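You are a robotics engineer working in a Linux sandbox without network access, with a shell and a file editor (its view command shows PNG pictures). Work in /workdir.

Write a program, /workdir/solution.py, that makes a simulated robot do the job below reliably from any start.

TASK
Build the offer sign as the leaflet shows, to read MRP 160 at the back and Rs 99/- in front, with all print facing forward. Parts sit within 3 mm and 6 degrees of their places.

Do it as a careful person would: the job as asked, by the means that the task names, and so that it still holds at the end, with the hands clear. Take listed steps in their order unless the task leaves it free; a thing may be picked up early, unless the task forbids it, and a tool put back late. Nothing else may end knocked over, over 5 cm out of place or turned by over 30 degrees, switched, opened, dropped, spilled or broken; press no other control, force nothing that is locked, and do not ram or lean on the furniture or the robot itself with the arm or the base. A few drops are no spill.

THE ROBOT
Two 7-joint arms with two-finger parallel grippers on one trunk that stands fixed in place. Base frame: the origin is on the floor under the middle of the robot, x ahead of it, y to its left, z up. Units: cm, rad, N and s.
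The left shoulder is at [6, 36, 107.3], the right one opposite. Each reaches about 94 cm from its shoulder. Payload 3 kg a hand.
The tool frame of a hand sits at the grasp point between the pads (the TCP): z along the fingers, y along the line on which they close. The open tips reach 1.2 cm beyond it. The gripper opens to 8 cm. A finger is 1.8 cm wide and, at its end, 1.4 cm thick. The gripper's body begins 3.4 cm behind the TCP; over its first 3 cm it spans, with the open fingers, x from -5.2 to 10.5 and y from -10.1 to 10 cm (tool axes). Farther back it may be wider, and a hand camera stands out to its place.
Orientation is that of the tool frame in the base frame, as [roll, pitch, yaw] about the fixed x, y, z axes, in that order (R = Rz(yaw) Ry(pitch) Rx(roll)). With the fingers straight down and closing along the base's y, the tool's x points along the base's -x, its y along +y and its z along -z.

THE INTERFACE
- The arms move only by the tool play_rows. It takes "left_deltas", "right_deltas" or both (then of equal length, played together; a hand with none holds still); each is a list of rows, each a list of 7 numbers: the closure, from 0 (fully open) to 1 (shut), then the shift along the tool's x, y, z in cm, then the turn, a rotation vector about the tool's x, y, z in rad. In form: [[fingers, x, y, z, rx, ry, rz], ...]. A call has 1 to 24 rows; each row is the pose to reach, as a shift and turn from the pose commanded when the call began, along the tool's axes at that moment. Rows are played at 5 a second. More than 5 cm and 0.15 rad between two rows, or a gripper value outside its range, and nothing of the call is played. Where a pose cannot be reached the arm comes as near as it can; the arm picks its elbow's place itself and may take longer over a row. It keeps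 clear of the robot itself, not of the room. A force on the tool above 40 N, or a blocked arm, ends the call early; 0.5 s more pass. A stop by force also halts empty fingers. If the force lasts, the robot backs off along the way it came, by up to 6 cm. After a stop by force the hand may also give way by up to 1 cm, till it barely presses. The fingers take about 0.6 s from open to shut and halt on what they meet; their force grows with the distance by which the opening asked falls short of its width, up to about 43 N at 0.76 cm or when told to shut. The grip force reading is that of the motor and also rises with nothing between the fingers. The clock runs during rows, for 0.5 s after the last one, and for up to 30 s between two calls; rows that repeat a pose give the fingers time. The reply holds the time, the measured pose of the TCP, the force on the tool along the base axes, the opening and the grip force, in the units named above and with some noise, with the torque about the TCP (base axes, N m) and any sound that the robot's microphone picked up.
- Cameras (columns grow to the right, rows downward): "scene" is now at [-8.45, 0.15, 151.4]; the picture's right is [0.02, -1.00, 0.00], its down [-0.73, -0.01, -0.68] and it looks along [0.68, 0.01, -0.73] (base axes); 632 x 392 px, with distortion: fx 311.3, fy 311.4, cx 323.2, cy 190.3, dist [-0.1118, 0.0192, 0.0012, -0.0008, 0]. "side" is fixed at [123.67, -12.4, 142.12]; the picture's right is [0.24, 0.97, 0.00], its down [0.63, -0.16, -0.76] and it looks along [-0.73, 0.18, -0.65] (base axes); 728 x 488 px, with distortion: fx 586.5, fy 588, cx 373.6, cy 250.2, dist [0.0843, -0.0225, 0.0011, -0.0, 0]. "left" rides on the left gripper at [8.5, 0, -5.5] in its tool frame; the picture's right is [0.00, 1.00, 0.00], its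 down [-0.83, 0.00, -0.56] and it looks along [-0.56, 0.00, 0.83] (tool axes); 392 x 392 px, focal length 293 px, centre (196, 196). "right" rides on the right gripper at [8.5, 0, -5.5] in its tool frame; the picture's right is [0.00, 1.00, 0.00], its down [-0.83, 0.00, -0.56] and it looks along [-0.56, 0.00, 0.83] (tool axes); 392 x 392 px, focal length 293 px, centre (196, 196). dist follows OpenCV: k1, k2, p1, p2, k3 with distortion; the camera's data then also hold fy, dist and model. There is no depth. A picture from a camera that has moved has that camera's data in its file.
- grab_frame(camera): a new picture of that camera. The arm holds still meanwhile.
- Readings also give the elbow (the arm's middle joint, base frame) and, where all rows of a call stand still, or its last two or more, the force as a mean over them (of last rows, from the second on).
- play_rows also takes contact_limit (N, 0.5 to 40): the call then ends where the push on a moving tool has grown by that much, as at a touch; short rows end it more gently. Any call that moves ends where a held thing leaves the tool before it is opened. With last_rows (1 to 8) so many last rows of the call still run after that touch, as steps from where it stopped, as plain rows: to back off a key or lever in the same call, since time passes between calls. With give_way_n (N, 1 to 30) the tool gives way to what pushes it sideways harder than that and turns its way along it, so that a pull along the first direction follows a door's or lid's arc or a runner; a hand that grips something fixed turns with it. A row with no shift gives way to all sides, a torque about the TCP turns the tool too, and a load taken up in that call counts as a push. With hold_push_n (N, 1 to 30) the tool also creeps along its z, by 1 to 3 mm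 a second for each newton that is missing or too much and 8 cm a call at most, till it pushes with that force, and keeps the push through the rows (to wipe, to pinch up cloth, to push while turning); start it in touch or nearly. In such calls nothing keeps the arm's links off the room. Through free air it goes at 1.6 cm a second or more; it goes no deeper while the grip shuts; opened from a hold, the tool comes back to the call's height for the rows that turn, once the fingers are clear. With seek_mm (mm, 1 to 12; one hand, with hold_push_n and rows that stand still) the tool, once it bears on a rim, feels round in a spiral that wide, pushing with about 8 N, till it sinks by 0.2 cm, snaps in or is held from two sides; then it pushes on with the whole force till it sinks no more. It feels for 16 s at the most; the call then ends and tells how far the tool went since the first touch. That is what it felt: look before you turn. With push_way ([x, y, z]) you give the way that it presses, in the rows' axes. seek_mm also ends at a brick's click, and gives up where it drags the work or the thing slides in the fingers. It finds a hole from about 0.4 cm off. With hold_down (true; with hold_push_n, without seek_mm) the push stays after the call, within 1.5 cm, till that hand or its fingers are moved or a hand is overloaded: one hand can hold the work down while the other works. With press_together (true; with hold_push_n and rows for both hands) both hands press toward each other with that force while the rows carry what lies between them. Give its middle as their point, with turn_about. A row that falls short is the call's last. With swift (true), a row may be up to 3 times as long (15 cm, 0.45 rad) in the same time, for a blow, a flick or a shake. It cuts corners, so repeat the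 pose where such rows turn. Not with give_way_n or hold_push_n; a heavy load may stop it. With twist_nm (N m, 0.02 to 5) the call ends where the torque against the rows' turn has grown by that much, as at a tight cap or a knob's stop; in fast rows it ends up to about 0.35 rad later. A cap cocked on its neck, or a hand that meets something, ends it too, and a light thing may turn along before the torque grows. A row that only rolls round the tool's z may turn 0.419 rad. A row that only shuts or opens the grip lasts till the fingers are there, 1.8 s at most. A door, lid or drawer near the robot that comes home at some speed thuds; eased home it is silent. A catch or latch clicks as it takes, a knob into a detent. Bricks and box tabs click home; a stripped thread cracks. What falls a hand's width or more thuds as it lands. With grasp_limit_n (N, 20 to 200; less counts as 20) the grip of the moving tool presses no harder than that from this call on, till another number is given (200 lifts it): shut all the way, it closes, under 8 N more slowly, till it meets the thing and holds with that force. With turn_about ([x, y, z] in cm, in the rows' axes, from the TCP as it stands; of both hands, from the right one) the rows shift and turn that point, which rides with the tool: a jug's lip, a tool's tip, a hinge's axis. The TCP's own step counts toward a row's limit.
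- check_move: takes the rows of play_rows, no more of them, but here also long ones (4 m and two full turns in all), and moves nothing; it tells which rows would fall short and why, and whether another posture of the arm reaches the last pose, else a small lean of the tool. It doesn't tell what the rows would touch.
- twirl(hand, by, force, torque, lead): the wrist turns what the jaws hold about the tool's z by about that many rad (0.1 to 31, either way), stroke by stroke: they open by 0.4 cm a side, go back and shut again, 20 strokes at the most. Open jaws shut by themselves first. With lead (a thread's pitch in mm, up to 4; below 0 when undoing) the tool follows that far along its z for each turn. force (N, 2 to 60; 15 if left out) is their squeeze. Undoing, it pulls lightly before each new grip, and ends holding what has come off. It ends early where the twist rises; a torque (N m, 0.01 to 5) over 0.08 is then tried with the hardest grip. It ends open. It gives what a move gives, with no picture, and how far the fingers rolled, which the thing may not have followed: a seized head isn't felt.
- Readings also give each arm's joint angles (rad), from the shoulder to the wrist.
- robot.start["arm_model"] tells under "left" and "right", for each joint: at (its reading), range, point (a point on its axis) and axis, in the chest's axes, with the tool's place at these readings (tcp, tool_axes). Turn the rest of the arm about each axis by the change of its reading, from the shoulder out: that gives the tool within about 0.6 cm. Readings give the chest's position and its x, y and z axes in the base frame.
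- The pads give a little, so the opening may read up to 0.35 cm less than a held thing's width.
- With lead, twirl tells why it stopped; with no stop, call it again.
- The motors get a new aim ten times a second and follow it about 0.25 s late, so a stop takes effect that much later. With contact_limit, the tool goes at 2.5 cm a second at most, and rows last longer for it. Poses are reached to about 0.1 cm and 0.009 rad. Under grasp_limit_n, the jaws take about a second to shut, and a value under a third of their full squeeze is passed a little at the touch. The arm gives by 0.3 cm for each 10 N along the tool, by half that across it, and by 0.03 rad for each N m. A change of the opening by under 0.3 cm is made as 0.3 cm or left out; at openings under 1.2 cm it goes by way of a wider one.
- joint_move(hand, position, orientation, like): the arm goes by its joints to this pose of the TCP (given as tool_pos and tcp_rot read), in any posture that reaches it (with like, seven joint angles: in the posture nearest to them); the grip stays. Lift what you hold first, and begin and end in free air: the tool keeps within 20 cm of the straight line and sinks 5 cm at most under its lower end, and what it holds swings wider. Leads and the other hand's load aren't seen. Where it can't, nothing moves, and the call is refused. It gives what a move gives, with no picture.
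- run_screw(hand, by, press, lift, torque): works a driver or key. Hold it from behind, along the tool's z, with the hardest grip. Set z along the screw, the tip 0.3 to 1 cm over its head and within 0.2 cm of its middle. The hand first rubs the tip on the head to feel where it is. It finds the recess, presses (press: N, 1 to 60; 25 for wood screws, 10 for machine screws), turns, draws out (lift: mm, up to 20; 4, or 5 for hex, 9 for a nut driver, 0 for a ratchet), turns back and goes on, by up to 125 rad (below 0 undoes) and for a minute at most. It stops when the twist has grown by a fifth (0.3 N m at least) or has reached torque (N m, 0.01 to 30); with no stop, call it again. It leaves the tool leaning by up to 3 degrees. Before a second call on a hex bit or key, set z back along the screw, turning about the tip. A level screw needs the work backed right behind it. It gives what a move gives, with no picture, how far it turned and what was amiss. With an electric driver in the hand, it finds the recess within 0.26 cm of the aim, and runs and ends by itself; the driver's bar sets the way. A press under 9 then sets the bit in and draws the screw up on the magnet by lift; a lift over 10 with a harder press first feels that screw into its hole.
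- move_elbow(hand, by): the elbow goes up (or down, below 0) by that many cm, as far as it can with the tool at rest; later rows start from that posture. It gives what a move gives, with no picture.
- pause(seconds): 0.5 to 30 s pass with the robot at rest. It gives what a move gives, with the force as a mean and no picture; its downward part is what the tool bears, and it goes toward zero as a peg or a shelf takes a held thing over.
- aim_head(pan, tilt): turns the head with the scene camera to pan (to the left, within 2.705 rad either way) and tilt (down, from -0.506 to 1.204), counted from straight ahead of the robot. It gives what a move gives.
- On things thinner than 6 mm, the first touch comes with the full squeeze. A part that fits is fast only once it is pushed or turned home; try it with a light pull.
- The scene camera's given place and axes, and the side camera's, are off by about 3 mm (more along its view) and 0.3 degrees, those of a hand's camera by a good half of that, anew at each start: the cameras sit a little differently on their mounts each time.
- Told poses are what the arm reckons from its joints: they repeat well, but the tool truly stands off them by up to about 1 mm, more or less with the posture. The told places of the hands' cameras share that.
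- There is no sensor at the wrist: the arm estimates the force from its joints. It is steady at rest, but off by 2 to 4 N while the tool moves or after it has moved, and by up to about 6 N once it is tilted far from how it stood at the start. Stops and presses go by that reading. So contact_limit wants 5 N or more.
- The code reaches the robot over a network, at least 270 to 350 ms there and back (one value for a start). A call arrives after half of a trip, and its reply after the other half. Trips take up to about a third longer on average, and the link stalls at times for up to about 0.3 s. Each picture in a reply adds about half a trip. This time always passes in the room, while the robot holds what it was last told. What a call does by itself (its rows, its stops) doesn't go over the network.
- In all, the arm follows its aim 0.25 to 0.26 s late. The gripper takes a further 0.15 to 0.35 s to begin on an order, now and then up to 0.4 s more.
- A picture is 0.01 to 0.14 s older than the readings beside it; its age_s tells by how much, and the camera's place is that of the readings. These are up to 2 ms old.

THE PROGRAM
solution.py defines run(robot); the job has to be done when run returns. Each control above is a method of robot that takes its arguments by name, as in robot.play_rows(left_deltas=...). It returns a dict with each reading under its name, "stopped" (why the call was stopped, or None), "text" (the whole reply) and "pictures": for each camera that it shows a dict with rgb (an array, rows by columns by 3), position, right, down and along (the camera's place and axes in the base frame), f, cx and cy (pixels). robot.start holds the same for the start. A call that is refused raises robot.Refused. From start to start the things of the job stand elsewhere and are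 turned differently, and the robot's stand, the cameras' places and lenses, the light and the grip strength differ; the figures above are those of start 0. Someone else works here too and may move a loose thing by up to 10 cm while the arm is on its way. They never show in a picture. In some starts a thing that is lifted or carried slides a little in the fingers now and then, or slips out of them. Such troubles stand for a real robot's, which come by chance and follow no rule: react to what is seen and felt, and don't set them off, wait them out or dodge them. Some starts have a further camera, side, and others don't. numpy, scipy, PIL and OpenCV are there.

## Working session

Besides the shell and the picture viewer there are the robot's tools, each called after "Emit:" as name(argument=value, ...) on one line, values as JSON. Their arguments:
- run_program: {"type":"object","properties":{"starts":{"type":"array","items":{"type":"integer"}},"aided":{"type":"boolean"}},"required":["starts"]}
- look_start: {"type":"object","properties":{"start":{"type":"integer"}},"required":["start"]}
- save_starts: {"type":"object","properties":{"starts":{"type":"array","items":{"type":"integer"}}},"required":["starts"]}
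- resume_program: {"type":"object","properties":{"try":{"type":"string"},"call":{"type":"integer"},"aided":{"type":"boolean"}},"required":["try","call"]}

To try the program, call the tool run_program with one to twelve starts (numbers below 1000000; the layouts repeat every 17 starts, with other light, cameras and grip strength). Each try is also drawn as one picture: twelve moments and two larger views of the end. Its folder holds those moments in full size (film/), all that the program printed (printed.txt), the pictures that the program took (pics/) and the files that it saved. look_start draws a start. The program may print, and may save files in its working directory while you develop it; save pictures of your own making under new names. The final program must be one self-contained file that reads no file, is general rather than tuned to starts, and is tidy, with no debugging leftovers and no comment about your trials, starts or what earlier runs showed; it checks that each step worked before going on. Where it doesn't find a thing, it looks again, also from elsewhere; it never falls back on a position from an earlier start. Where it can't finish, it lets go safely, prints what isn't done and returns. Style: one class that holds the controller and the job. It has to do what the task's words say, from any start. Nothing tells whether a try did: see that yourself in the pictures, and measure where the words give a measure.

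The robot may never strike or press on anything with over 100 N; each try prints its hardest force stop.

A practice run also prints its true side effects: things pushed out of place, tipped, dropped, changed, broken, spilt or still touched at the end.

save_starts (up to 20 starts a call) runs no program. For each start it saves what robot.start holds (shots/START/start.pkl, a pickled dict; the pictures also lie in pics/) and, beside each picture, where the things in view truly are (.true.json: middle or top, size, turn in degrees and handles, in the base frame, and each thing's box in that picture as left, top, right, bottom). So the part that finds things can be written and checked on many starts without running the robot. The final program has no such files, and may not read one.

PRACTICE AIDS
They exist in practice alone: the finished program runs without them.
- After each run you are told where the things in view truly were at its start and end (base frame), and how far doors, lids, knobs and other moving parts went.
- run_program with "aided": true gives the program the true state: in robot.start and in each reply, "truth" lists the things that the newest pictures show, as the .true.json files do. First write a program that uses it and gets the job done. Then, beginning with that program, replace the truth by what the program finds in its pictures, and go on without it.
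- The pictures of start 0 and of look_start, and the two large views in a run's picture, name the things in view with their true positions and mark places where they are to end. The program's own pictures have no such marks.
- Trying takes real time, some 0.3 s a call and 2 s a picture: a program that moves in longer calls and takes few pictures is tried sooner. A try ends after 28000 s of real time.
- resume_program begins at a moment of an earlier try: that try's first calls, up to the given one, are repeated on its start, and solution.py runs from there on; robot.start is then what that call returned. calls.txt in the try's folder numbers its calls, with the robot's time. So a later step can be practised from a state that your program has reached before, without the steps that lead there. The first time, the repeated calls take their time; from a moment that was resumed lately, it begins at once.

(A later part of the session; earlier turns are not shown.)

View /workdir/runs/022_start51/film.png

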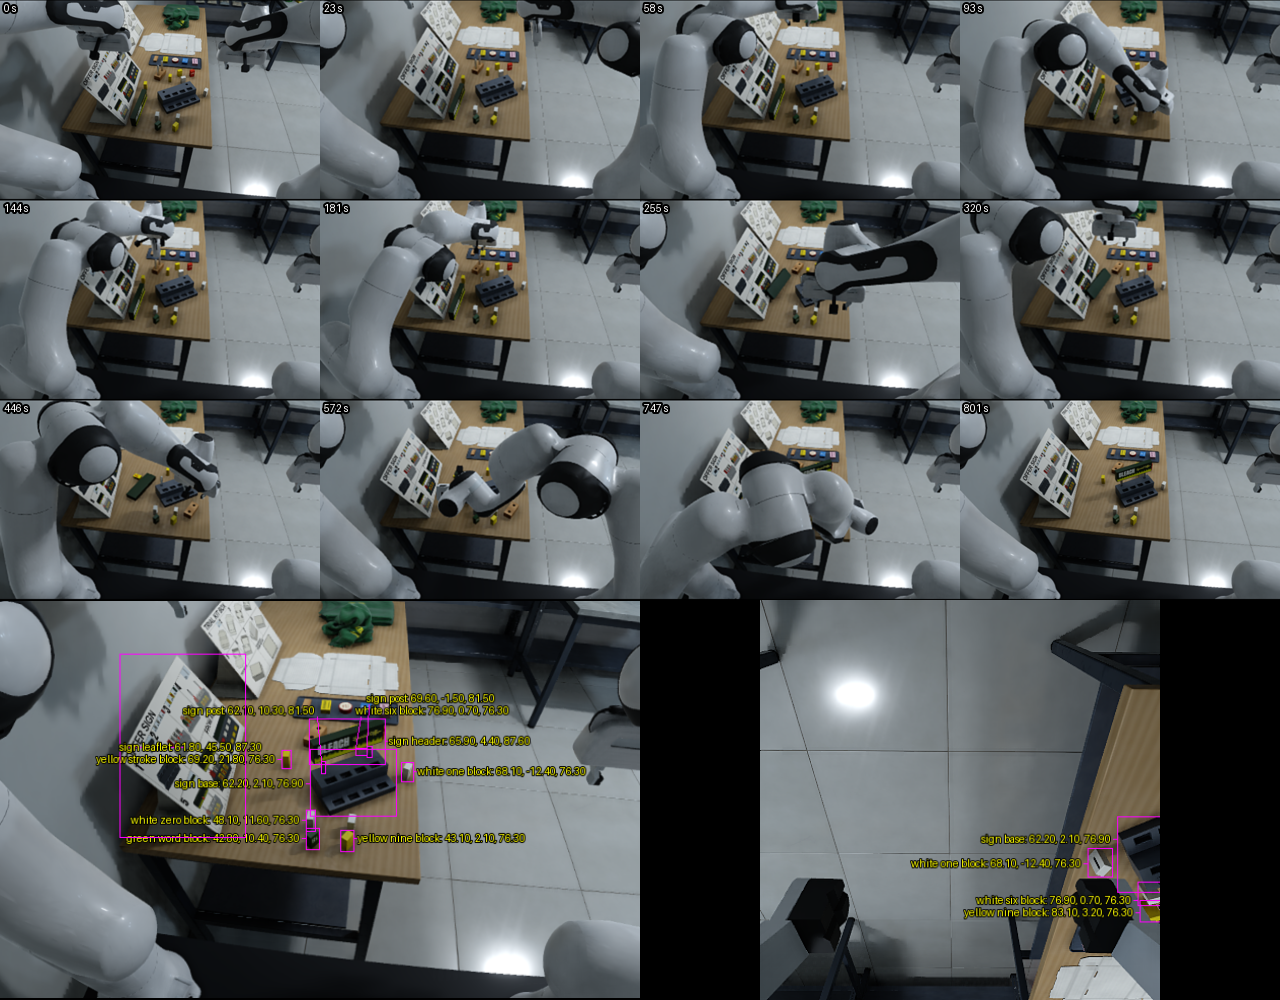

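```bash
cd /workdir && ls && wc -l src/*.py && cat mk.sh build.py && cat lg.sh sm.sh && cat ed.py
```

```text
__pycache__
build.py
col.pkl
colplot.py
colstat.py
cover.py
crop.py
data.py
dev.py
diag.py
diag2.py
e.py
e1.py
e2.py
e3.py
ed.py
exph.py
faces.pkl
faces.py
failed_block3.pkl
failed_header4.pkl
failed_post.pkl
failed_post1.pkl
failed_post2.pkl
found.pkl
glyph.pkl
kin.py
kin2.py
lg.sh
lib.py
mc.py
mcf.py
mcv.py
mk.sh
mkexp.py
mont.py
p1.txt
p2.txt
pics
plan1.py
runs
rv.py
sheet.py
shots
show.py
sm.sh
solution.py
src
src_ctx3
src_ctx4
start0
t1.py
t10.py
t11.py
t12.py
t13.py
t14.py
t15.py
t16.py
t17.py
t18.py
t19.py
t2.py
t3.py
t4.py
t5.py
t6.py
t7.py
t8.py
t9.py
top.py
tt.py
up.py
v
worlds.pkl
worlds.py
    93 src/a_geom.py
   123 src/b_shapes.py
   558 src/c_vision.py
   193 src/d_arm.py
   488 src/e_job.py
   227 src/f_plan.py
   267 src/g_hand.py
   111 src/z_dev.py
  2060 total
#!/bin/bash
# mk.sh DROPS KINDS CHANCE SKIP : dev solution with injected drops
python build.py sol && sed -i "s/^DROPS = 0/DROPS = ${1:-0}/; s/^DROP_KINDS = .*/DROP_KINDS = '${2:-block post header}'.split()/; s/^DROP_CHANCE = .*/DROP_CHANCE = ${3:-0.3}/; s/^SKIP = 0/SKIP = ${4:-0}/" solution.py
import glob,sys
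src=''.join(open(f).read() for f in sorted(glob.glob('/workdir/src/*.py')))
open('/workdir/lib.py','w').write(src)
if 'sol' in sys.argv: open('/workdir/solution.py','w').write(src)
#!/bin/bash
# lg.sh RUN t0 t1 : detailed log between two times
awk -v a=$2 -v b=$3 '$1>=a && $1<=b' runs/$1*/log.txt | grep -vE ' cand ' | sed -E "s/'push_way[^}]*//; s/ +/ /g; s/q\[[-0-9. ]{25,}\] e-?[0-9]+//; s/stopped in row/STOP/; s/\{'contact_limit': ([0-9]+)\}/c\1/; s/the force on the tool changed.*/touch/; s/ \. play//; s/ \. picture/ pic/" | cut -c1-${4:-150}
#!/bin/bash
# compact summary of a run's log
grep -E 'SETBACK|MOVE|DROP|ODD|TRUE|END' $1/log.txt | sed -E 's/ +/ /g' | cut -c1-${2:-150}
def sub(path, old, new, count=1):
    s=open(path).read(); assert s.count(old)>=1, (path, old); open(path,'w').write(s.replace(old,new) if count==0 else s.replace(old,new,count))
def between(path, a, b, new):
    s=open(path).read(); i=s.index(a); j=s.index(b,i) if b else len(s); open(path,'w').write(s[:i]+new+s[j:])
A,S,V,D,J,P,H=['src/'+n+'.py' for n in 'a_geom b_shapes c_vision d_arm e_job f_plan g_hand'.split()]
```

```bash
cd /workdir && cat src/a_geom.py src/b_shapes.py
```

```text
import itertools
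from collections import Counter
from types import SimpleNamespace

import cv2
import numpy as np
from scipy import ndimage
from scipy.spatial.transform import Rotation

HANDS = ("left", "right")
UP = np.array([0.0, 0.0, 1.0])
CORNERS = np.array(list(itertools.product((-1, 1), repeat=3)))


def altered(item, **changes):
    return SimpleNamespace(**{**vars(item), **changes})


def frame(position=(0.0, 0.0, 0.0), turn=(0.0, 0.0, 0.0)):
    """Homogeneous pose from a position and a rotation vector."""
    pose = np.eye(4)
    pose[:3, :3] = cv2.Rodrigues(np.asarray(turn, float))[0]
    pose[:3, 3] = position
    return pose


def upright(x, y, z, yaw):
    return frame((x, y, z), (0.0, 0.0, yaw))


def inverse(pose):
    result = np.eye(4)
    result[:3, :3] = pose[:3, :3].T
    result[:3, 3] = -pose[:3, :3].T @ pose[:3, 3]
    return result


def carry(pose, points):
    return np.asarray(points, float) @ pose[:3, :3].T + pose[:3, 3]


def shifted(pose, shift):
    result = pose.copy()
    result[:3, 3] += shift
    return result


def turn_of(matrix):
    return Rotation.from_matrix(matrix[..., :3, :3]).as_rotvec()


def yaw_of(pose):
    return float(np.arctan2(pose[1, 0], pose[0, 0]))


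def length(vector):
    return np.linalg.norm(vector, axis=-1)


def unit(vector):
    return vector / np.maximum(length(vector), 1e-9)[..., None]


def apart(first, second):
    """Distance and angle between two poses."""
    return float(length(first[:3, 3] - second[:3, 3])), float(length(turn_of(inverse(first) @ second)))


def blend(first, second, share):
    step = inverse(first) @ second
    return first @ frame(step[:3, 3] * share, turn_of(step) * share)


def span(low, high):
    """Box between two corners, as (pose, half sizes)."""
    low, high = np.asarray(low, float), np.asarray(high, float)
    return frame((low + high) / 2), np.abs(high - low) / 2


def box_gaps(poses_a, halves_a, poses_b, halves_b):
    """Lower bound of the distance between pairs of boxes, by separating axes; below 0 they overlap."""
    turn = np.einsum("nki,nkj->nij", poses_a[:, :3, :3], poses_b[:, :3, :3])
    offset = np.einsum("nki,nk->ni", poses_a[:, :3, :3], poses_b[:, :3, 3] - poses_a[:, :3, 3])
    size = np.abs(turn)
    along_a = np.abs(offset) - halves_a - np.einsum("nij,nj->ni", size, halves_b)
    along_b = np.abs(np.einsum("ni,nij->nj", offset, turn)) - halves_b - np.einsum("nij,ni->nj", size, halves_a)
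    one, two = [1, 2, 0], [2, 0, 1]
    crossed = (np.abs(offset[:, two, None] * turn[:, one] - offset[:, one, None] * turn[:, two])
               - halves_a[:, one, None] * size[:, two] - halves_a[:, two, None] * size[:, one]
               - halves_b[:, None, one] * size[:, :, two] - halves_b[:, None, two] * size[:, :, one])
    sine = np.sqrt(np.maximum(1 - turn ** 2, 0))
    crossed = np.where(sine > 0.05, crossed / np.maximum(sine, 0.05), -np.inf)
    return np.maximum(np.maximum(along_a.max(1), along_b.max(1)), crossed.max((1, 2)))


def edge_points(points, first, second, radius, crease=1.0):
    """Rows of [axis of the rounding, the normals of both faces, radius, weight where both faces show]."""
    points = np.atleast_2d(points)
    first, second = np.broadcast_to(first, points.shape), np.broadcast_to(second, points.shape)
    core = points - radius * (first + second) / (1 + (first * second).sum(1, keepdims=True))
    return np.column_stack([core, first, second, np.full(len(points), radius), np.full(len(points), crease)])


def spaced(low, high, spacing):
    return np.linspace(low + 0.3, high - 0.3, max(2, round((high - low) / spacing)))


def box_edges(low, high, radius, spacing):
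    rows, axes = [], np.eye(3)
    for along, side_a, side_b in itertools.product(range(3), (-1, 1), (-1, 1)):
        a, b = (along + 1) % 3, (along + 2) % 3
        corner = axes[a] * (high if side_a > 0 else low)[a] + axes[b] * (high if side_b > 0 else low)[b]
        points = corner + np.outer(spaced(low[along], high[along], spacing), axes[along])
        rows.append(edge_points(points, side_a * axes[a], side_b * axes[b], radius, 0.5))
    return np.vstack(rows)


def socket_edges(centre, half):
    rows, axes = [], np.eye(3)
    for across, side in itertools.product((0, 1), (-1, 1)):
        run = spaced(-half[1 - across], half[1 - across], 0.5)
        points = centre + side * half[across] * axes[across] + np.outer(run, axes[1 - across])
        rows.append(edge_points(points, UP, -side * axes[across], 0.1))
    return np.vstack(rows)


def spokes(count, phase=0.0):
    angles = (np.arange(count) + phase) * 2 * np.pi / count
    return np.column_stack([np.cos(angles), np.sin(angles), np.zeros(count)])


def hole_edges(centre, radius):
    return edge_points(centre + radius * spokes(12), UP, -spokes(12), 0.1)


def base_edges():
    back = box_edges((-10, RISER, -2.9), (10, 5.9, 2.9), 0.0, 0.8)
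    front = box_edges((-10, -5.9, -2.9), (10, RISER, -0.9), 0.0, 0.8)
    steps = np.vstack([back, front])
    steps = steps[(np.abs(steps[:, 1] - RISER) > 0.01) | (steps[:, 2] > -0.91)]
    sockets = [socket_edges(np.array([x, y, top]), (1.475, 0.975)) for y, top in ROWS for x in COLUMNS]
    return np.vstack([steps, *sockets, *(hole_edges(np.array([x, HOLE_Y, 2.9]), 0.68) for x in HOLES_X)])


def post_edges():
    """A rod whose ends taper to flat tips."""
    rows = [edge_points(0.6 / np.cos(np.pi / 8) * spokes(8, 0.5) + z * UP, spokes(8), spokes(8, 1), 0.6, 0.0)
            for z in spaced(-4.3, 4.3, 0.7)]
    for end in (-UP, UP):
        taper = unit(0.45 * spokes(24) + 0.24 * end)
        rows += [edge_points(0.36 * spokes(24) + 4.75 * end, end, taper, 0.03, 0.7),
                 edge_points(0.6 * spokes(24) + 4.3 * end, taper, spokes(24), 0.03, 0.0)]
    return np.vstack(rows)


def shape(half, edges, boxes=None):
    half = np.array(half)
    return SimpleNamespace(half=half, boxes=boxes or [span(-half, half)], edges=edges)


# The base, about its middle: y and top of the back and the front row, x of the sockets, the post holes.
ROWS = ((0.45, 2.9), (-4.25, -0.9))
COLUMNS = (-6.6, -2.2, 2.2, 6.6)
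RISER, HOLE_Y, HOLES_X = -1.15, 4.25, (-7.0, 7.0)
BOARD = frame((0, -2.6, 0), (1.08, 0, 0))

SHAPES = {
    "block": shape((1.4, 0.9, 2.3), box_edges((-1.4, -0.9, -2.3), (1.4, 0.9, 2.3), 0.12, 0.4)),
    "post": shape((0.6, 0.6, 4.75), post_edges()),
    "header": shape((10, 1.2, 3.1), box_edges((-10, -1.2, -3.1), (10, 1.2, 3.1), 0.05, 0.5)),
    "holder": shape((2, 4.2, 1.5), np.vstack([box_edges((-2, -4.2, -1.5), (2, 4.2, 1.5), 0.0, 0.5),
                                              *(hole_edges(np.array([0, y, 1.5]), 0.75) for y in (-2.4, 2.4))])),
    "base": shape((10, 5.9, 2.9), base_edges(),
                  [span((-10, RISER, -2.9), (10, 5.9, 2.9)), span((-10, -5.9, -2.9), (10, RISER, -0.9))]),
    "leaflet": shape((21, 9.65, 13.25), None,
                     [(BOARD, np.array([21, 15.0, 0.5])), span((-21, -9.65, -13.25), (21, 9.65, -12.75))]),
}

# Print as strokes (x1, z1, x2, z2, width) on the front face, about the part's middle.
BARS = {"a": (-0.65, 1.78, 0.65, 1.78), "b": (0.65, 1.78, 0.65, 0.52), "c": (0.65, 0.52, 0.65, -0.74),
        "d": (-0.65, -0.74, 0.65, -0.74), "e": (-0.65, -0.74, -0.65, 0.52), "f": (-0.65, 0.52, -0.65, 1.78),
        "g": (-0.65, 0.52, 0.65, 0.52)}
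PRINTS = {digit: [(*BARS[bar], 0.3) for bar in bars]
          for digit, bars in (("0", "abcdef"), ("5", "afgcd"), ("6", "afgcde"), ("8", "abcdefg"), ("9", "abcdfg"))}
PRINTS.update({
    "1": [(0, 1.78, 0, -0.74, 0.3)],
    "/-": [(-0.85, -0.7, -0.07, 1.72, 0.3), (0.28, 0.35, 0.95, 0.35, 0.3)],
    "MRP": [(-0.5, 0.55, 0.5, 0.55, 1.2)],
    "Rs": [(-0.45, 0.0, -0.45, 1.0, 0.75), (0.5, -0.1, 0.5, 0.5, 0.6)],
    "BLEACH": [(-7.5, 0.9, -1.5, 0.9, 2.8), (1.5, 1.0, 8.5, 1.0, 0.8), (-10, -2.5, 10, -2.5, 2.0)],
})
LABELS = {("block", "red"): ("MRP",), ("block", "green"): ("Rs",), ("block", "white"): ("0", "1", "6", "8"),
          ("block", "yellow"): ("5", "9", "/-"), ("header", "green"): ("BLEACH",)}
HALF_TURNS = [frame(turn=np.pi * axis) for axis in (np.zeros(3), *np.eye(3))]


def thing(kind, pose, colour=None):
    return SimpleNamespace(kind=kind, pose=pose, colour=colour, shape=SHAPES[kind],
                           label="post" if kind == "post" else None,
                           evidence=np.zeros((len(HALF_TURNS), len(LABELS.get((kind, colour), ())))))


def boxes_of(things):
    return [(item.pose @ pose, half) for item in things for pose, half in item.shape.boxes]


def finger_boxes(opening):
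    """Both fingers in the tool frame: the pad, the slanted neck and the root."""
    boxes = []
    for side in (-1, 1):
        inner = opening / 2
        neck = frame((0, side * (inner + 1.62), -1.4), (side * 0.55, 0, 0))
        boxes += [span((-0.9, side * inner, -0.5), (0.9, side * (inner + 1.4), 1.2)),
                  (neck, np.array([1.0, 0.35, 1.05])),
                  span((-1.05, side * (inner + 1.3), -3.4), (1.05, side * (inner + 2.65), -2.1))]
    return boxes
```

```bash
cd /workdir && cat src/c_vision.py
```

```text
def colour_masks(rgb):
    """Pixels by colour, judged against the wood of the table in the same picture."""
    logs = np.log(cv2.GaussianBlur(rgb, (0, 0), 0.7) + 4)
    red, blue, level = logs[..., 0] - logs[..., 1], logs[..., 2] - logs[..., 1], logs[..., 1]
    wood = (red > 0.03) & (red < 0.45) & (blue < -0.18) & (blue > -0.8) & (level > 3)
    for _ in range(2):
        if wood.sum() < 200:
            break
        red, blue, level = (plane - np.median(plane[wood]) for plane in (red, blue, level))
        wood = (np.abs(red) < 0.06) & (np.abs(blue) < 0.1)
    tint = red + 0.58 * blue
    grey = (np.abs(tint) < 0.14) & (blue > 0.16)
    bright = level - 2 * (blue - 0.35) > -0.1
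    yellow = (blue < -0.45) & (tint < -0.3) & (red > -0.25) & (level > -1.2)
    masks = {"wood": (np.abs(tint) < 0.14) & (blue < 0.14), "grey": grey, "white": grey & bright,
             "slate": grey & ~bright, "yellow": yellow, "red": (red > 0.5) & (tint > 0.35),
             "green": (tint < -0.22) & (red < -0.15) & ~yellow}
    return {name: mask.astype(np.float32) for name, mask in masks.items()}


def picture_of(data, camera, fingers=()):
    """A picture free of distortion, with the camera's pose, the colour masks and the fingers in view."""
    lens = np.array([[data["f"], 0, data["cx"] - 0.5], [0, data.get("fy", data["f"]), data["cy"] - 0.5], [0, 0, 1]])
    rgb = np.asarray(data["rgb"], np.float32)
    if data.get("dist") is not None:
        rgb = cv2.undistort(rgb, lens, np.array(data["dist"], float))
    pose = frame(data["position"])
    pose[:3, :3] = Rotation.from_matrix(np.column_stack([data["right"], data["down"], data["along"]])).as_matrix()
    picture = SimpleNamespace(camera=camera, pose=pose, lens=lens, rgb=rgb, masks=colour_masks(rgb),
                              fingers=list(fingers), free=np.ones(rgb.shape[:2], np.float32))
    return without(picture, fingers, 0.1)


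def without(picture, boxes, grown):
    """The picture with the pixels that show these boxes left out of account."""
    free = picture.free.copy()
    for box, half in boxes:
        corners = project(picture, carry(box, CORNERS * (half + grown)))
        cv2.fillConvexPoly(free, cv2.convexHull(corners.round().astype(np.int32)), 0)
    return altered(picture, free=free)


def project(picture, points):
    local = carry(inverse(picture.pose), points) @ picture.lens.T
    return local[..., :2] / np.maximum(local[..., 2:], 0.5)


def sample(image, pixels):
    pixels = np.asarray(pixels, np.float32)
    return cv2.remap(image, pixels[..., 0], pixels[..., 1], cv2.INTER_LINEAR, borderMode=cv2.BORDER_REPLICATE)


def in_frame(picture, pixels, border=3):
    return ((pixels > border) & (pixels < np.array(picture.rgb.shape[1::-1]) - 1 - border)).all(-1)


def hidden(eye, points, boxes, grown=0.0):
    """Which points lie behind one of the boxes, seen from the eye."""
    result = np.zeros(points.shape[:-1], bool)
    for pose, half in boxes:
        start = carry(inverse(pose), eye)
        rays = (points - eye) @ pose[:3, :3] + 1e-9
        first, second = (-half - grown - start) / rays, (half + grown - start) / rays
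        enter, leave = np.minimum(first, second).max(-1), np.maximum(first, second).min(-1)
        result |= (enter < leave) & (enter < 1) & (leave > 0)
    return result


# The map of the work area: its corner, its cell and its number of cells along x and y.
MAP_CORNER, MAP_CELL, MAP_SIZE = np.array([16.0, -36.0]), 0.25, (352, 352)


def map_warp(picture, height):
    """Homography from the map's cells at this height to the pixels of a picture."""
    cells = np.array([[MAP_CELL, 0, MAP_CORNER[0]], [0, MAP_CELL, MAP_CORNER[1]], [0, 0, height], [0, 0, 1]])
    return picture.lens @ inverse(picture.pose)[:3] @ cells


def votes(pictures, colour, height):
    """For each map cell at this height: the share of pictures that show the colour there, and how many see it."""
    shown, seen = np.zeros(MAP_SIZE[::-1], np.float32), np.zeros(MAP_SIZE[::-1], np.float32)
    columns, rows = np.arange(MAP_SIZE[0]), np.arange(MAP_SIZE[1])[:, None]
    for picture in pictures:
        warp = map_warp(picture, height)
        ahead = warp[2, 0] * columns + warp[2, 1] * rows + warp[2, 2] > 1
        for total, image in ((shown, picture.masks[colour] * picture.free), (seen, picture.free)):
            total += ahead * cv2.warpPerspective(image, warp, MAP_SIZE, flags=cv2.INTER_LINEAR | cv2.WARP_INVERSE_MAP)
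    return shown / np.maximum(seen, 0.5), seen


def table_height(pictures):
    """The height at which the pictures agree best on where the wood is."""
    heights, disagreement = np.arange(60.0, 90.0, 0.5), []
    for height in heights:
        share, seen = votes(pictures, "wood", height)
        weight = np.maximum(seen - 1, 0)
        disagreement.append((share * (1 - share) * weight).sum() / (share * weight).sum())
    return float(heights[np.argmin(disagreement)])


def stencil(yaw, filled, empty, reach):
    """Filter that gives the mean over the filled rectangles (x1, y1, x2, y2) less that over the empty ones."""
    steps = np.arange(-round(reach / MAP_CELL), round(reach / MAP_CELL) + 1) * MAP_CELL
    x = np.cos(yaw) * steps + np.sin(yaw) * steps[:, None]
    y = np.cos(yaw) * steps[:, None] - np.sin(yaw) * steps
    kernel = np.zeros(x.shape)
    for rectangles, sign in ((filled, 1), (empty, -1)):
        for x1, y1, x2, y2 in rectangles:
            cover = np.clip(np.minimum(np.minimum(x - x1, x2 - x), np.minimum(y - y1, y2 - y)) / MAP_CELL + 0.5, 0, 1)
            kernel += sign * cover / cover.sum() / len(rectangles)
    return kernel.astype(np.float32)


def top_stencil(half_x, half_y, gap=0.15, rim=0.6):
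    """Filled and empty rectangles for a flat top that stands free."""
    x, y = half_x + gap, half_y + gap
    return ([(gap - half_x, gap - half_y, half_x - gap, half_y - gap)],
            [(-x, y, x, y + rim), (-x, -y - rim, x, -y), (x, -y, x + rim, y), (-x - rim, -y, -x, y)])


def search(layers, yaws, least, spacing, most, allowed=True):
    """Best places (score, x, y, yaw) for layers of (map, filled, empty), at least the spacing apart."""
    best, turn = np.full(MAP_SIZE[::-1], -9.0), np.zeros(MAP_SIZE[::-1])
    for yaw in yaws:
        score = np.mean([cv2.filter2D(plane, -1, stencil(yaw, filled, empty, 1.42 * np.abs(filled + empty).max()),
                                      borderType=cv2.BORDER_CONSTANT) for plane, filled, empty in layers], 0)
        turn[score > best] = yaw
        best = np.maximum(best, score)
    found, best = [], np.where(allowed, best, -9.0)
    while len(found) < most and best.max() > least:
        row, column = np.unravel_index(best.argmax(), best.shape)
        found.append((best[row, column], *(MAP_CORNER + MAP_CELL * np.array([column, row])), turn[row, column]))
        cv2.circle(best, (int(column), int(row)), round(spacing / MAP_CELL), -9.0, -1)
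    return found


def solid(pictures, colour, height):
    """Map of the cells that nearly all pictures show in this colour."""
    share, seen = votes(pictures, colour, height)
    return (np.clip((share - 0.45) / 0.45, 0, 1) * (seen > 1.5)).astype(np.float32)


def outline(item, picture, others):
    """The visible edge points of a thing: where they are, their pixels, the normals there and their weights."""
    edges, eye = item.shape.edges, carry(inverse(item.pose), picture.pose[:3, 3])
    sight = unit(eye - edges[:, :3])
    facing = np.column_stack([(edges[:, 3:6] * sight).sum(1), (edges[:, 6:9] * sight).sum(1)]) > 0
    tangent, middle = unit(np.cross(edges[:, 3:6], edges[:, 6:9])), unit(edges[:, 3:6] + edges[:, 6:9])
    aside = unit(np.cross(tangent, sight))
    aside *= np.sign((aside * middle).sum(1, keepdims=True))
    crease = facing.all(1)
    local = edges[:, :3] + edges[:, 9:10] * np.where(crease[:, None], middle, aside)
    weights = np.where(crease, edges[:, 10], 1.0)
    points = carry(item.pose, local)
    pixels = project(picture, points)
    keep = facing.any(1) & (weights > 0) & in_frame(picture, pixels) & (np.abs((tangent * sight).sum(1)) < 0.97)
    keep[keep] = ~(hidden(eye, local[keep], item.shape.boxes, -0.25)
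                   | hidden(picture.pose[:3, 3], points[keep], picture.fingers)
                   | hidden(picture.pose[:3, 3], points[keep], others, 0.05))
    run = unit(project(picture, points[keep] + 0.01 * tangent[keep] @ item.pose[:3, :3].T) - pixels[keep])
    return points[keep], pixels[keep], run[:, ::-1] * (1, -1), weights[keep]


def in_sight(item, pictures, others):
    """Whether the pictures show enough of a thing's outline to judge its pose by."""
    return sum(outline(item, picture, others)[3].sum() for picture in pictures) > 15


def edge_terms(item, pictures, others, pivot, reach):
    """Edge strength across each outline point, and the pixels it moves by per twist of the pivot or the camera."""
    offsets, terms = np.arange(-reach, reach + 0.25, 0.5), []
    for index, picture in enumerate(pictures):
        points, pixels, normals, weights = outline(item, picture, others)
        if len(points) < 4:
            continue
        line = pixels[:, None] + np.arange(-reach - 1, reach + 1.25, 0.5)[:, None] * normals[:, None]
        run = normals[:, None, ::-1] * (1, -1)
        colours = np.mean([sample(picture.rgb, line + step * run) for step in (-1.5, -0.5, 0.5, 1.5)], 0)
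        change = length(colours[:, 4:] + colours[:, 3:-1] - colours[:, 1:-3] - colours[:, :-4]) / 2
        strength = change / (length(colours[:, 2:-2]).mean(1, keepdims=True) + 60)
        local = carry(inverse(picture.pose), points)
        scale = picture.lens[0, 0] / local[:, 2:]
        slope = scale * np.column_stack([normals, -(normals * local[:, :2]).sum(1) / local[:, 2]])
        turned = slope @ picture.pose[:3, :3].T @ pivot[:3, :3]
        terms.append((strength, np.hstack([turned, np.cross(carry(inverse(pivot), points), turned)]),
                      -np.hstack([slope, np.cross(local, slope)]), weights, scale[:, 0], np.full(len(points), index)))
    if not terms:
        return None
    names = ("strength", "by_thing", "by_camera", "weights", "scale", "picture")
    return SimpleNamespace(offsets=offsets, **{name: np.concatenate(part) for name, part in zip(names, zip(*terms))})


def nearest_edges(terms, width):
    """Offset of the likeliest edge from each outline point, and the weight of that measurement."""
    strength = terms.strength
    inner = strength[:, 1:-1]
    peaks = (inner >= strength[:, :-2]) & (inner > strength[:, 2:]) & (inner > 0.035)
    merit = peaks * np.sqrt(inner) * np.exp(-0.5 * (terms.offsets[1:-1] / width) ** 2)
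    rows, best = np.arange(len(inner)), merit.argmax(1) + 1
    before, at, after = strength[rows, best - 1], strength[rows, best], strength[rows, best + 1]
    offsets = terms.offsets[best] + 0.25 * np.clip((after - before) / np.maximum(2 * at - before - after, 1e-6), -1, 1)
    spread = 0.5 + 0.015 * terms.scale
    weights = (merit.max(1) > 0) * terms.weights * np.minimum(at / 0.15, 1) / (1 + (offsets / width) ** 2) ** 2
    return offsets, weights / spread ** 2


def twisted(pose, pivot, twist):
    return pivot @ frame(twist[:3], twist[3:]) @ inverse(pivot) @ pose


def align(item, pictures, others, spread, pivot=None):
    """Fit a thing's pose to the edges in the pictures, within the spread of a twist about the pivot.

    Returns the share of its outline that then lies on edges; 0 if too little of it shows."""
    start, spread = item.pose, np.array(spread, float)
    pivot = frame(start[:3, 3]) if pivot is None else pivot
    terms = edge_terms(item, pictures, others, pivot, 1)
    if terms is None:
        return 0.0
    reach = int(np.clip(2.5 * np.percentile(length(terms.by_thing * spread), 90), 3, 24))
    terms = edge_terms(item, pictures, others, pivot, reach)
    merit = np.sqrt(np.minimum(terms.strength, 0.4)) * terms.weights[:, None]
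    some = np.arange(0, len(merit), len(merit) // 400 + 1)
    random, twist = np.random.default_rng(0), np.zeros(6)
    for scatter in (1.2, 0.5, 0.25, 0.1):
        tries = np.vstack([twist, twist + scatter * spread * random.normal(size=(1500, 6))])
        columns = np.clip(np.rint(2 * (tries @ terms.by_thing[some].T + reach)), 0, 4 * reach).astype(int)
        twist = tries[np.argmax(merit[some, columns].mean(1) - 0.003 * ((tries / spread) ** 2).sum(1))]
    for width in (2.0, 1.5, 1.0, 1.0, 1.0):
        item.pose = twisted(start, pivot, twist)
        terms = edge_terms(item, pictures, others, pivot, 4)
        if terms is None:
            return 0.0
        offsets, weights = nearest_edges(terms, width)
        weighted = terms.by_thing.T * weights / 4
        twist = twist + np.linalg.solve(weighted @ terms.by_thing + np.diag(spread ** -2),
                                        weighted @ offsets - twist / spread ** 2)
    item.pose = twisted(start, pivot, twist)
    on_edge = (weights > 0) & (np.abs(offsets) < 0.8 + 0.03 * terms.scale)
    return float((on_edge * terms.weights).sum() / max(terms.weights.sum(), 12))


def leeway(part):
    """How far a fit may shift and turn a part: one that rests flat can only slide."""
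    reach = (np.abs(part.pose[:2, :3]) * part.shape.half).max()
    if np.abs(part.pose[2, :3]).max() < 0.9995:
        return 0.15, 0.15, 0.15, *[0.1 / part.shape.half.max()] * 3
    return 0.15, 0.15, 0.02, 0.002, 0.002, 0.1 / reach if reach > 1 else 0.001


def coloured(part, pictures, others):
    """Whether a part shows its colour where it can be seen. A post mirrors its surroundings, but for its bright tip."""
    if part.kind != "post":
        local = np.array(list(itertools.product((-0.5, 0.5), (-0.5, 0.5), np.linspace(-0.85, 0.85, 8)))) * part.shape.half
    elif abs(part.pose[2, 2]) > 0.9:
        local = 0.15 * spokes(8) + 4.75 * np.sign(part.pose[2, 2]) * UP
    else:
        return True
    points, shown = carry(part.pose, local), []
    for picture in pictures:
        pixels = project(picture, points)
        clear = in_frame(picture, pixels) & ~hidden(picture.pose[:3, 3], points, others + picture.fingers, 0.15)
        shown += list(sample(picture.masks["white" if part.kind == "post" else part.colour], pixels[None])[0][clear])
    return len(shown) > 0 and np.mean(shown) > 0.4


def calibrate(things, pictures, rise=None):
    """Fit the hand cameras' mounts, the table's height and the things that stand on it together.

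    Moves the pictures and the things, and returns the correction of each mount and the rise of the table,
    which may be given."""
    count = 13 + 3 * len(things)
    prior = np.array([0.2] * 3 + [0.003] * 3)
    prior = np.concatenate([prior, prior, [3.0 if rise is None else 0.02], np.tile([3.0, 3.0, 1.0], len(things))]) ** -2
    mounts, total, wanted = {hand: np.eye(4) for hand in HANDS}, np.zeros(count), np.eye(count)[12] * (rise or 0.0)
    sides = np.array([HANDS.index(picture.camera) for picture in pictures])
    for width in (3.0, 3.0, 2.0, 2.0, 1.5, 1.0, 1.0, 1.0):
< truncated lines 280-306 >
...nts)[..., :2] - MAP_CORNER) / MAP_CELL


def map_value(plane, points):
    return ndimage.map_coordinates(plane, np.atleast_2d(cells_of(points)).T[::-1], order=0)


def table_maps(pictures, table):
    """How far each cell lies inside the table's outline, and from anything that is not bare wood."""
    share, seen = votes(pictures, "wood", table)
    bare = cv2.morphologyEx(((share > 0.3) & (seen > 0.9)).astype(np.uint8), cv2.MORPH_OPEN, np.ones((7, 7)))
    sure = cv2.morphologyEx(((share > 0.7) & (seen > 1.5)).astype(np.uint8), cv2.MORPH_OPEN, np.ones((7, 7)))
    top = np.zeros_like(bare)
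    if sure.any():
        cv2.fillConvexPoly(top, cv2.convexHull(cv2.findNonZero(sure)), 1)
    return [ndimage.distance_transform_edt(np.pad(plane, 1))[1:-1, 1:-1] * MAP_CELL for plane in (top, bare & top)]


def beside_wood(bare):
    """The cells on which a part may stand on the table itself, and not on some tray."""
    return ndimage.distance_transform_edt(bare == 0) * MAP_CELL < 3.0


def gap_between(first, second):
    """Least gap between two lists of boxes."""
    pairs = [(*a, *b) for a in first for b in second]
    return box_gaps(*(np.array(column) for column in zip(*pairs))).min() if pairs else np.inf


def find_base(pictures, table):
    upper = [[(x1, y1 + 2.375, x2, y2 + 2.375) for x1, y1, x2, y2 in part] for part in top_stencil(10, 3.525, 0.4, 1.2)]
    layers = [(solid(pictures, "slate", table + 5.8), *upper),
              (solid(pictures, "slate", table + 2.0), *top_stencil(10, 5.9, 0.4, 1.2))]
    fits = []
    for _, x, y, yaw in search(layers, np.radians(np.arange(0, 360, 5)), 0.3, 8.0, 2):
        for turn in (0, np.pi):
            base = thing("base", upright(x, y, table + 2.9, yaw + turn))
            fits.append((align(base, pictures, [], (0.5, 0.5, 0.8, 0.002, 0.002, 0.04)), base))
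    quality, base = max(fits, key=lambda fit: fit[0], default=(0, None))
    return base if quality > 0.3 else None


def find_leaflet(pictures, table, inside, bare):
    covered = np.where(bare > 0, -1, inside > 0).astype(np.float32)
    around = [(-20.5, -2.5, 20.5, -0.3)] * 2 + [(-23.5, 0, -21.3, 6), (21.3, 0, 23.5, 6)]
    layers = [(covered, [(-20.7, 0.3, 20.7, 2.5), (-20.7, 2.5, 20.7, 16)], around),
              (votes(pictures, "white", table + 1.0)[0], [(-20.7, 0.3, 20.7, 1.2)], [])]
    for _, x, y, yaw in search(layers, np.radians(np.arange(0, 360, 2)), 0.75, 10.0, 1):
        return thing("leaflet", upright(x, y, table + 13.25, yaw) @ frame((0, 9.65, 0)))
    return None


def find_parts(pictures, kind, colour, rests, floors, allowed, known):
    """Parts of one kind and colour that rest in one of these attitudes on one of these heights, best first."""
    places = []
    for rest, floor in itertools.product(rests, floors):
        half = np.abs(rest[:3, :3]) @ SHAPES[kind].half
        layer = (solid(pictures, colour, floor + max(2 * half[2] - 0.4 * (half[2] < 0.7), 0)), *top_stencil(*half[:2]))
        yaws = np.arange(0, np.pi, min(0.13, 0.3 / half[:2].max())) if half[0] != half[1] else [0.0]
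        places += [(score, upright(x, y, floor + half[2], yaw) @ rest, half[:2].max())
                   for score, x, y, yaw in search([layer], yaws, 0.35, 1.5 * half[:2].min(), 10, allowed)]
    found = []
    for score, pose, reach in sorted(places, key=lambda place: -place[0]):
        part = thing(kind, pose, colour)
        if gap_between(boxes_of([part]), boxes_of(known + found)) < -0.4:
            continue
        slide = 0.4 if reach > 4 else 0.2
        quality = align(part, pictures, boxes_of(known + found), (slide, slide, 0.05, 0.002, 0.002, 0.2 / reach))
        trace("candidate", part, score, quality)
        if quality > 0.3 if reach < 1 else score + quality > 1.1 if kind == "post" else min(quality, score + quality - 0.7) > 0.6:
            found.append(part)
    return found


def fall_map(inside, bare, things):
    """How high above each cell a fallen part may lie: on what was bare wood, or on and among the things."""
    cells = np.stack(np.meshgrid(*(np.arange(size) for size in MAP_SIZE)), -1) * MAP_CELL + MAP_CORNER
    ceiling = 3.5 * (bare > 1.0)
    for item in things:
        near = point_gaps(np.insert(cells, 2, item.pose[2, 3], -1), boxes_of([item])).min(-1) < 2.5
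        ceiling = np.maximum(ceiling, near * (12.0 if item.kind == "base" else 5.0))
    return ceiling * (inside > 0.5)


def colour_lumps(pictures, colour, table, ceiling, known):
    """The places that show this colour from all sides and lie in no known box, as points, the largest first."""
    heights = table + np.arange(0.6, 12, 0.6)
    volume = np.array([solid(pictures, colour, height) * (height < table + ceiling) for height in heights]) > 0.5
    cells = np.argwhere(volume)
    points = np.column_stack([MAP_CORNER + MAP_CELL * cells[:, :0:-1], heights[cells[:, 0]]])
    volume[tuple(cells[point_gaps(points, known).min(1) < 0.4].T)] = False
    numbers = ndimage.label(volume, np.ones((3, 3, 3)))[0][tuple(cells.T)]
    lumps = [points[numbers == number] for number in np.unique(numbers[numbers > 0])]
    return sorted((lump for lump in lumps if len(lump) > 60), key=len, reverse=True)[:3]


def fit_silhouette(pictures, kind, colour, lump, table, solids):
    """Poses of any attitude at a lump that cover the colour in all pictures, with their scores, best first."""
    half, random, centre = SHAPES[kind].half, np.random.default_rng(0), lump.mean(0)
    eyes, rays, shown = [], [], []
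    for picture in pictures:
        points = centre + random.uniform(-1, 1, (700, 2)) @ picture.pose[:3, :2].T * (1.3 * half.max() + 1.5)
        pixels, eye = project(picture, points), picture.pose[:3, 3]
        keep = in_frame(picture, pixels) & (sample(picture.free, pixels[None])[0] > 0.5) & ~hidden(eye, points, solids)
        eyes += [eye] * keep.sum()
        rays += list(points[keep] - eye)
        shown += list(sample(picture.masks[colour], pixels[None])[0][keep] > 0.5)
    eyes, rays = np.array(eyes, np.float32).reshape(-1, 3), np.array(rays, np.float32).reshape(-1, 3)
    main = np.linalg.eigh(np.cov(lump.T))[1][:, np.argsort(np.argsort(half))]
    along = Rotation.from_matrix(main * np.linalg.det(main))
    turns, places = Rotation.concatenate([along] * 20 + [Rotation.random(20, random)]), np.tile(centre, (40, 1))
    for scatter in (1.0, 1.0, 0.7, 0.7, 0.5, 0.5, 0.3, 0.3, 0.2, 0.1, 0.05):
        noise = scatter * random.normal(size=(6, 40, 6)) * (np.arange(6) > 0)[:, None, None]
        levers = np.hypot(np.roll(half, 1), np.roll(half, 2))
        turns = Rotation.concatenate([turns * Rotation.from_rotvec(1.5 * step[:, 3:] / levers) for step in noise])
        places, axes = (places + 0.6 * noise[..., :3]).reshape(-1, 3), turns.as_matrix().astype(np.float32)
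        places[:, 2] = np.maximum(places[:, 2], table + np.abs(axes[:, 2]) @ half - 0.2)
        slopes = 1 / (rays @ axes + 1e-9)
        middle, spread = (places[:, None].astype(np.float32) - eyes) @ axes * slopes, np.abs(slopes) * half
        hits = (middle - spread).max(2) < (middle + spread).min(2)
        gains = hits @ np.where(shown, 1.0, -1.0)
        best = np.argsort(-gains)[:40]
        turns, places, scores = turns[best], places[best], gains[best] / np.maximum(hits[best].sum(1), 20)
    return [(score, frame(place, turn)) for score, place, turn in zip(scores, places, turns.as_rotvec())]


def settled(part, floors):
    """A part's pose laid flat on the floor on which it all but lies, else as it is."""
    pose = part.pose
    if part.kind == "post":
        pose = frame(pose[:3, 3], np.arctan2(pose[1, 2], pose[0, 2]) * UP) @ frame(turn=(0, np.arccos(pose[2, 2]), 0))
    rest = rest_of(pose)
    height = np.abs(rest[2, :3]) @ part.shape.half
    for floor in floors:
        flat = upright(*pose[:2, 3], floor + height, yaw_of(pose @ inverse(rest))) @ rest
        distance, angle = apart(flat, pose)
        if distance < 0.4 and angle < 0.25 / part.shape.half.max() + 0.04:
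            return flat
    return pose


def find_flat(pictures, kind, colour, floors, ceiling, known):
    """Parts of one kind and colour, besides the known things, that rest on one of their faces."""
    rests, others = LYING[:1] if kind == "post" else STANDING + LYING[:3:2], boxes_of(known)
    found = find_parts(pictures, kind, colour, rests, floors[:1], ceiling > 0, known)
    if kind == "post":
        found += [altered(part, colour=colour) for tip in ("grey", "white")
                  for part in find_parts(pictures, kind, tip, STANDING, floors, ceiling > 0, known)]
    fits = [(align(part, pictures, others, leeway(part)), part) for part in found if coloured(part, pictures, others)]
    found = []
    for quality, part in sorted(fits, key=lambda fit: -fit[0]):
        if quality > 0.6 and gap_between(boxes_of([part]), boxes_of(found)) > -0.4:
            found.append(part)
    return found


def find_tumbled(pictures, kind, colour, floors, ceiling, known):
    """Parts of one kind and colour, besides the known things, in any attitude, best first."""
    alike = boxes_of(item for item in known if item.colour == colour or item.kind == "leaflet"
                     or item.kind == "post" and colour == "white" or item.kind != "holder" and colour == "grey")
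    pictures, others, found = [without(picture, alike, 0.3) for picture in pictures], boxes_of(known), []
    for picture in pictures if colour in ("white", "grey") else ():
        picture.free *= cv2.warpPerspective((ceiling > 0).astype(np.float32), map_warp(picture, floors[0]),
                                            picture.free.shape[::-1])
    for lump in colour_lumps(pictures, colour, floors[0], ceiling, others):
        fits = []
        for score, pose in fit_silhouette(pictures, kind, colour, lump, floors[0], others)[::8]:
            part = thing(kind, pose, colour)
            align(part, pictures, others, (0.2, 0.2, 0.2, *[0.25 / part.shape.half.max()] * 3))
            part.pose = settled(part, floors)
            fits.append((align(part, pictures, others, leeway(part)), score, part))
        quality, score, part = max(fits, key=lambda fit: fit[0])
        trace("candidate", part, score, quality)
        if quality > 0.6 and score > 0.4 and all(gap_between(boxes_of([part]), boxes_of([item])) > -0.4
                                                 - 1.5 * (item.kind in ("base", "post")) for item in known):
            found.append((quality + score, part))
    return [part for _, part in sorted(found, key=lambda fit: -fit[0])]


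def find_in(pictures, kind, colour, slots, known):
    """Parts of one kind and colour that stand in these places, if only part of the way in or leaning."""
    found, others = [], boxes_of(known)
    for slot in slots:
        home, fits = slot.owner.pose @ slot.pose, []
        if gap_between(boxes_of([thing(kind, home)]), boxes_of(item for item in known if item.kind == kind)) < -0.4:
            continue
        foot = home @ frame((0, 0, slot.depth / 2 - SHAPES[kind].half[2]))
        for rise, lean in itertools.product((0.0, 0.4 * slot.depth, 0.8 * slot.depth), (0.01, 0.07)):
            part = thing(kind, shifted(home, rise * UP), colour)
            spread = (0.06, 0.06, 0.2, lean, lean / (4 if kind == "header" else 1), 0.001 if kind == "post" else 0.015)
            fits.append((align(part, pictures, others, spread, foot) - 0.03 * rise - 0.5 * lean, part))
        quality, part = max(fits, key=lambda fit: fit[0])
        trace("candidate", part, 0, quality)
        if quality > 0.6 and coloured(part, pictures, others):
            distance, angle = apart(part.pose, home)
            found.append(altered(part, pose=home) if distance < 0.25 and angle < 0.03 else part)
    return found


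def find_holder(pictures, posts, table, others):
    """The holder under these posts, or None; with a single post it may lie to any side."""
    fits = []
    for post in posts:
        foot = post.pose[:2, 3]
        mates = [mate.pose[:2, 3] - foot for mate in posts if abs(length(mate.pose[:2, 3] - foot) - 4.8) < 0.6]
        for way in mates or spokes(16)[:, :2]:
            holder = thing("holder", upright(*(foot + 2.4 * unit(way)), table + 1.5, np.arctan2(-way[0], way[1])))
            spread = (0.1, 0.1, 0.05, 0.002, 0.002, 0.12)
            fits.append((align(holder, pictures, others, spread, post.pose), holder))
    quality, holder = max(fits, key=lambda fit: fit[0], default=(0, None))
    return holder if quality > 0.6 else None


def print_template(label, x, z):
    """Ink of a print on a grid over the face."""
    ink = np.zeros(x.shape, np.float32)
    for x1, z1, x2, z2, width in PRINTS[label]:
        size = np.hypot(x2 - x1, z2 - z1)
        along = ((x - x1) * (x2 - x1) + (z - z1) * (z2 - z1)) / size
        across = ((x - x1) * (z2 - z1) - (z - z1) * (x2 - x1)) / size
        ink[(np.abs(across) < width / 2) & (np.abs(along - size / 2) < (size + width) / 2)] = 1
    return ink


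def print_evidence(part, picture, others):
    """How well each (half turn, label) explains the face that this picture shows, and how well it shows."""
    labels, half = LABELS[part.kind, part.colour], part.shape.half
    x, z = np.meshgrid(np.arange(0.25 - half[0], half[0] - 0.22, 0.05), np.arange(0.3 - half[2], half[2] - 0.27, 0.05))
    face = np.stack([x, np.full(x.shape, -half[1]), z], -1)
    fits, clarity = np.zeros((len(HALF_TURNS), len(labels))), np.zeros(len(HALF_TURNS))
    for index, turn in enumerate(HALF_TURNS):
        pose = part.pose @ turn
        if unit(carry(inverse(pose), picture.pose[:3, 3]) + (0, half[1], 0))[1] > -0.2:
            continue
        points = carry(pose, face)
        pixels = project(picture, points)
        shown = in_frame(picture, pixels) & ~hidden(picture.pose[:3, 3], points, others + picture.fingers, 0.1)
        if shown.mean() < (0.7 if part.kind == "block" else 0.4):
            continue
        across, down = (np.median((np.diff(pixels, axis=axis) / 0.05).reshape(-1, 2), 0) for axis in (1, 0))
        area = abs(across[0] * down[1] - across[1] * down[0])
        sharp_x, sharp_z = area / length(down), area / length(across)
        level = sample(picture.rgb[..., 1], pixels)[shown]
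        plane = np.linalg.qr(np.column_stack([np.ones(len(level)), x[shown], z[shown]]))[0]
        ink = (level - plane @ (plane.T @ level)) / (level.mean() + 15) * (1 if part.colour in ("red", "green") else -1)
        for column, label in enumerate(labels):
            blurred = cv2.GaussianBlur(print_template(label, x, z), (0, 0), 15 / sharp_x, sigmaY=15 / sharp_z)
            models = np.array([np.roll(blurred, shift, (0, 1))[shown]
                               for shift in itertools.product((-3, -1, 1, 3), (-2, -1, 0, 1, 2))])
            models = unit(models - models @ plane @ plane.T)
            fits[index, column] = (models @ ink).max() / np.sqrt(ink @ ink + 0.05 ** 2 * len(ink))
        clarity[index] = min(sharp_x, sharp_z) * shown.mean()
    return fits, clarity
```

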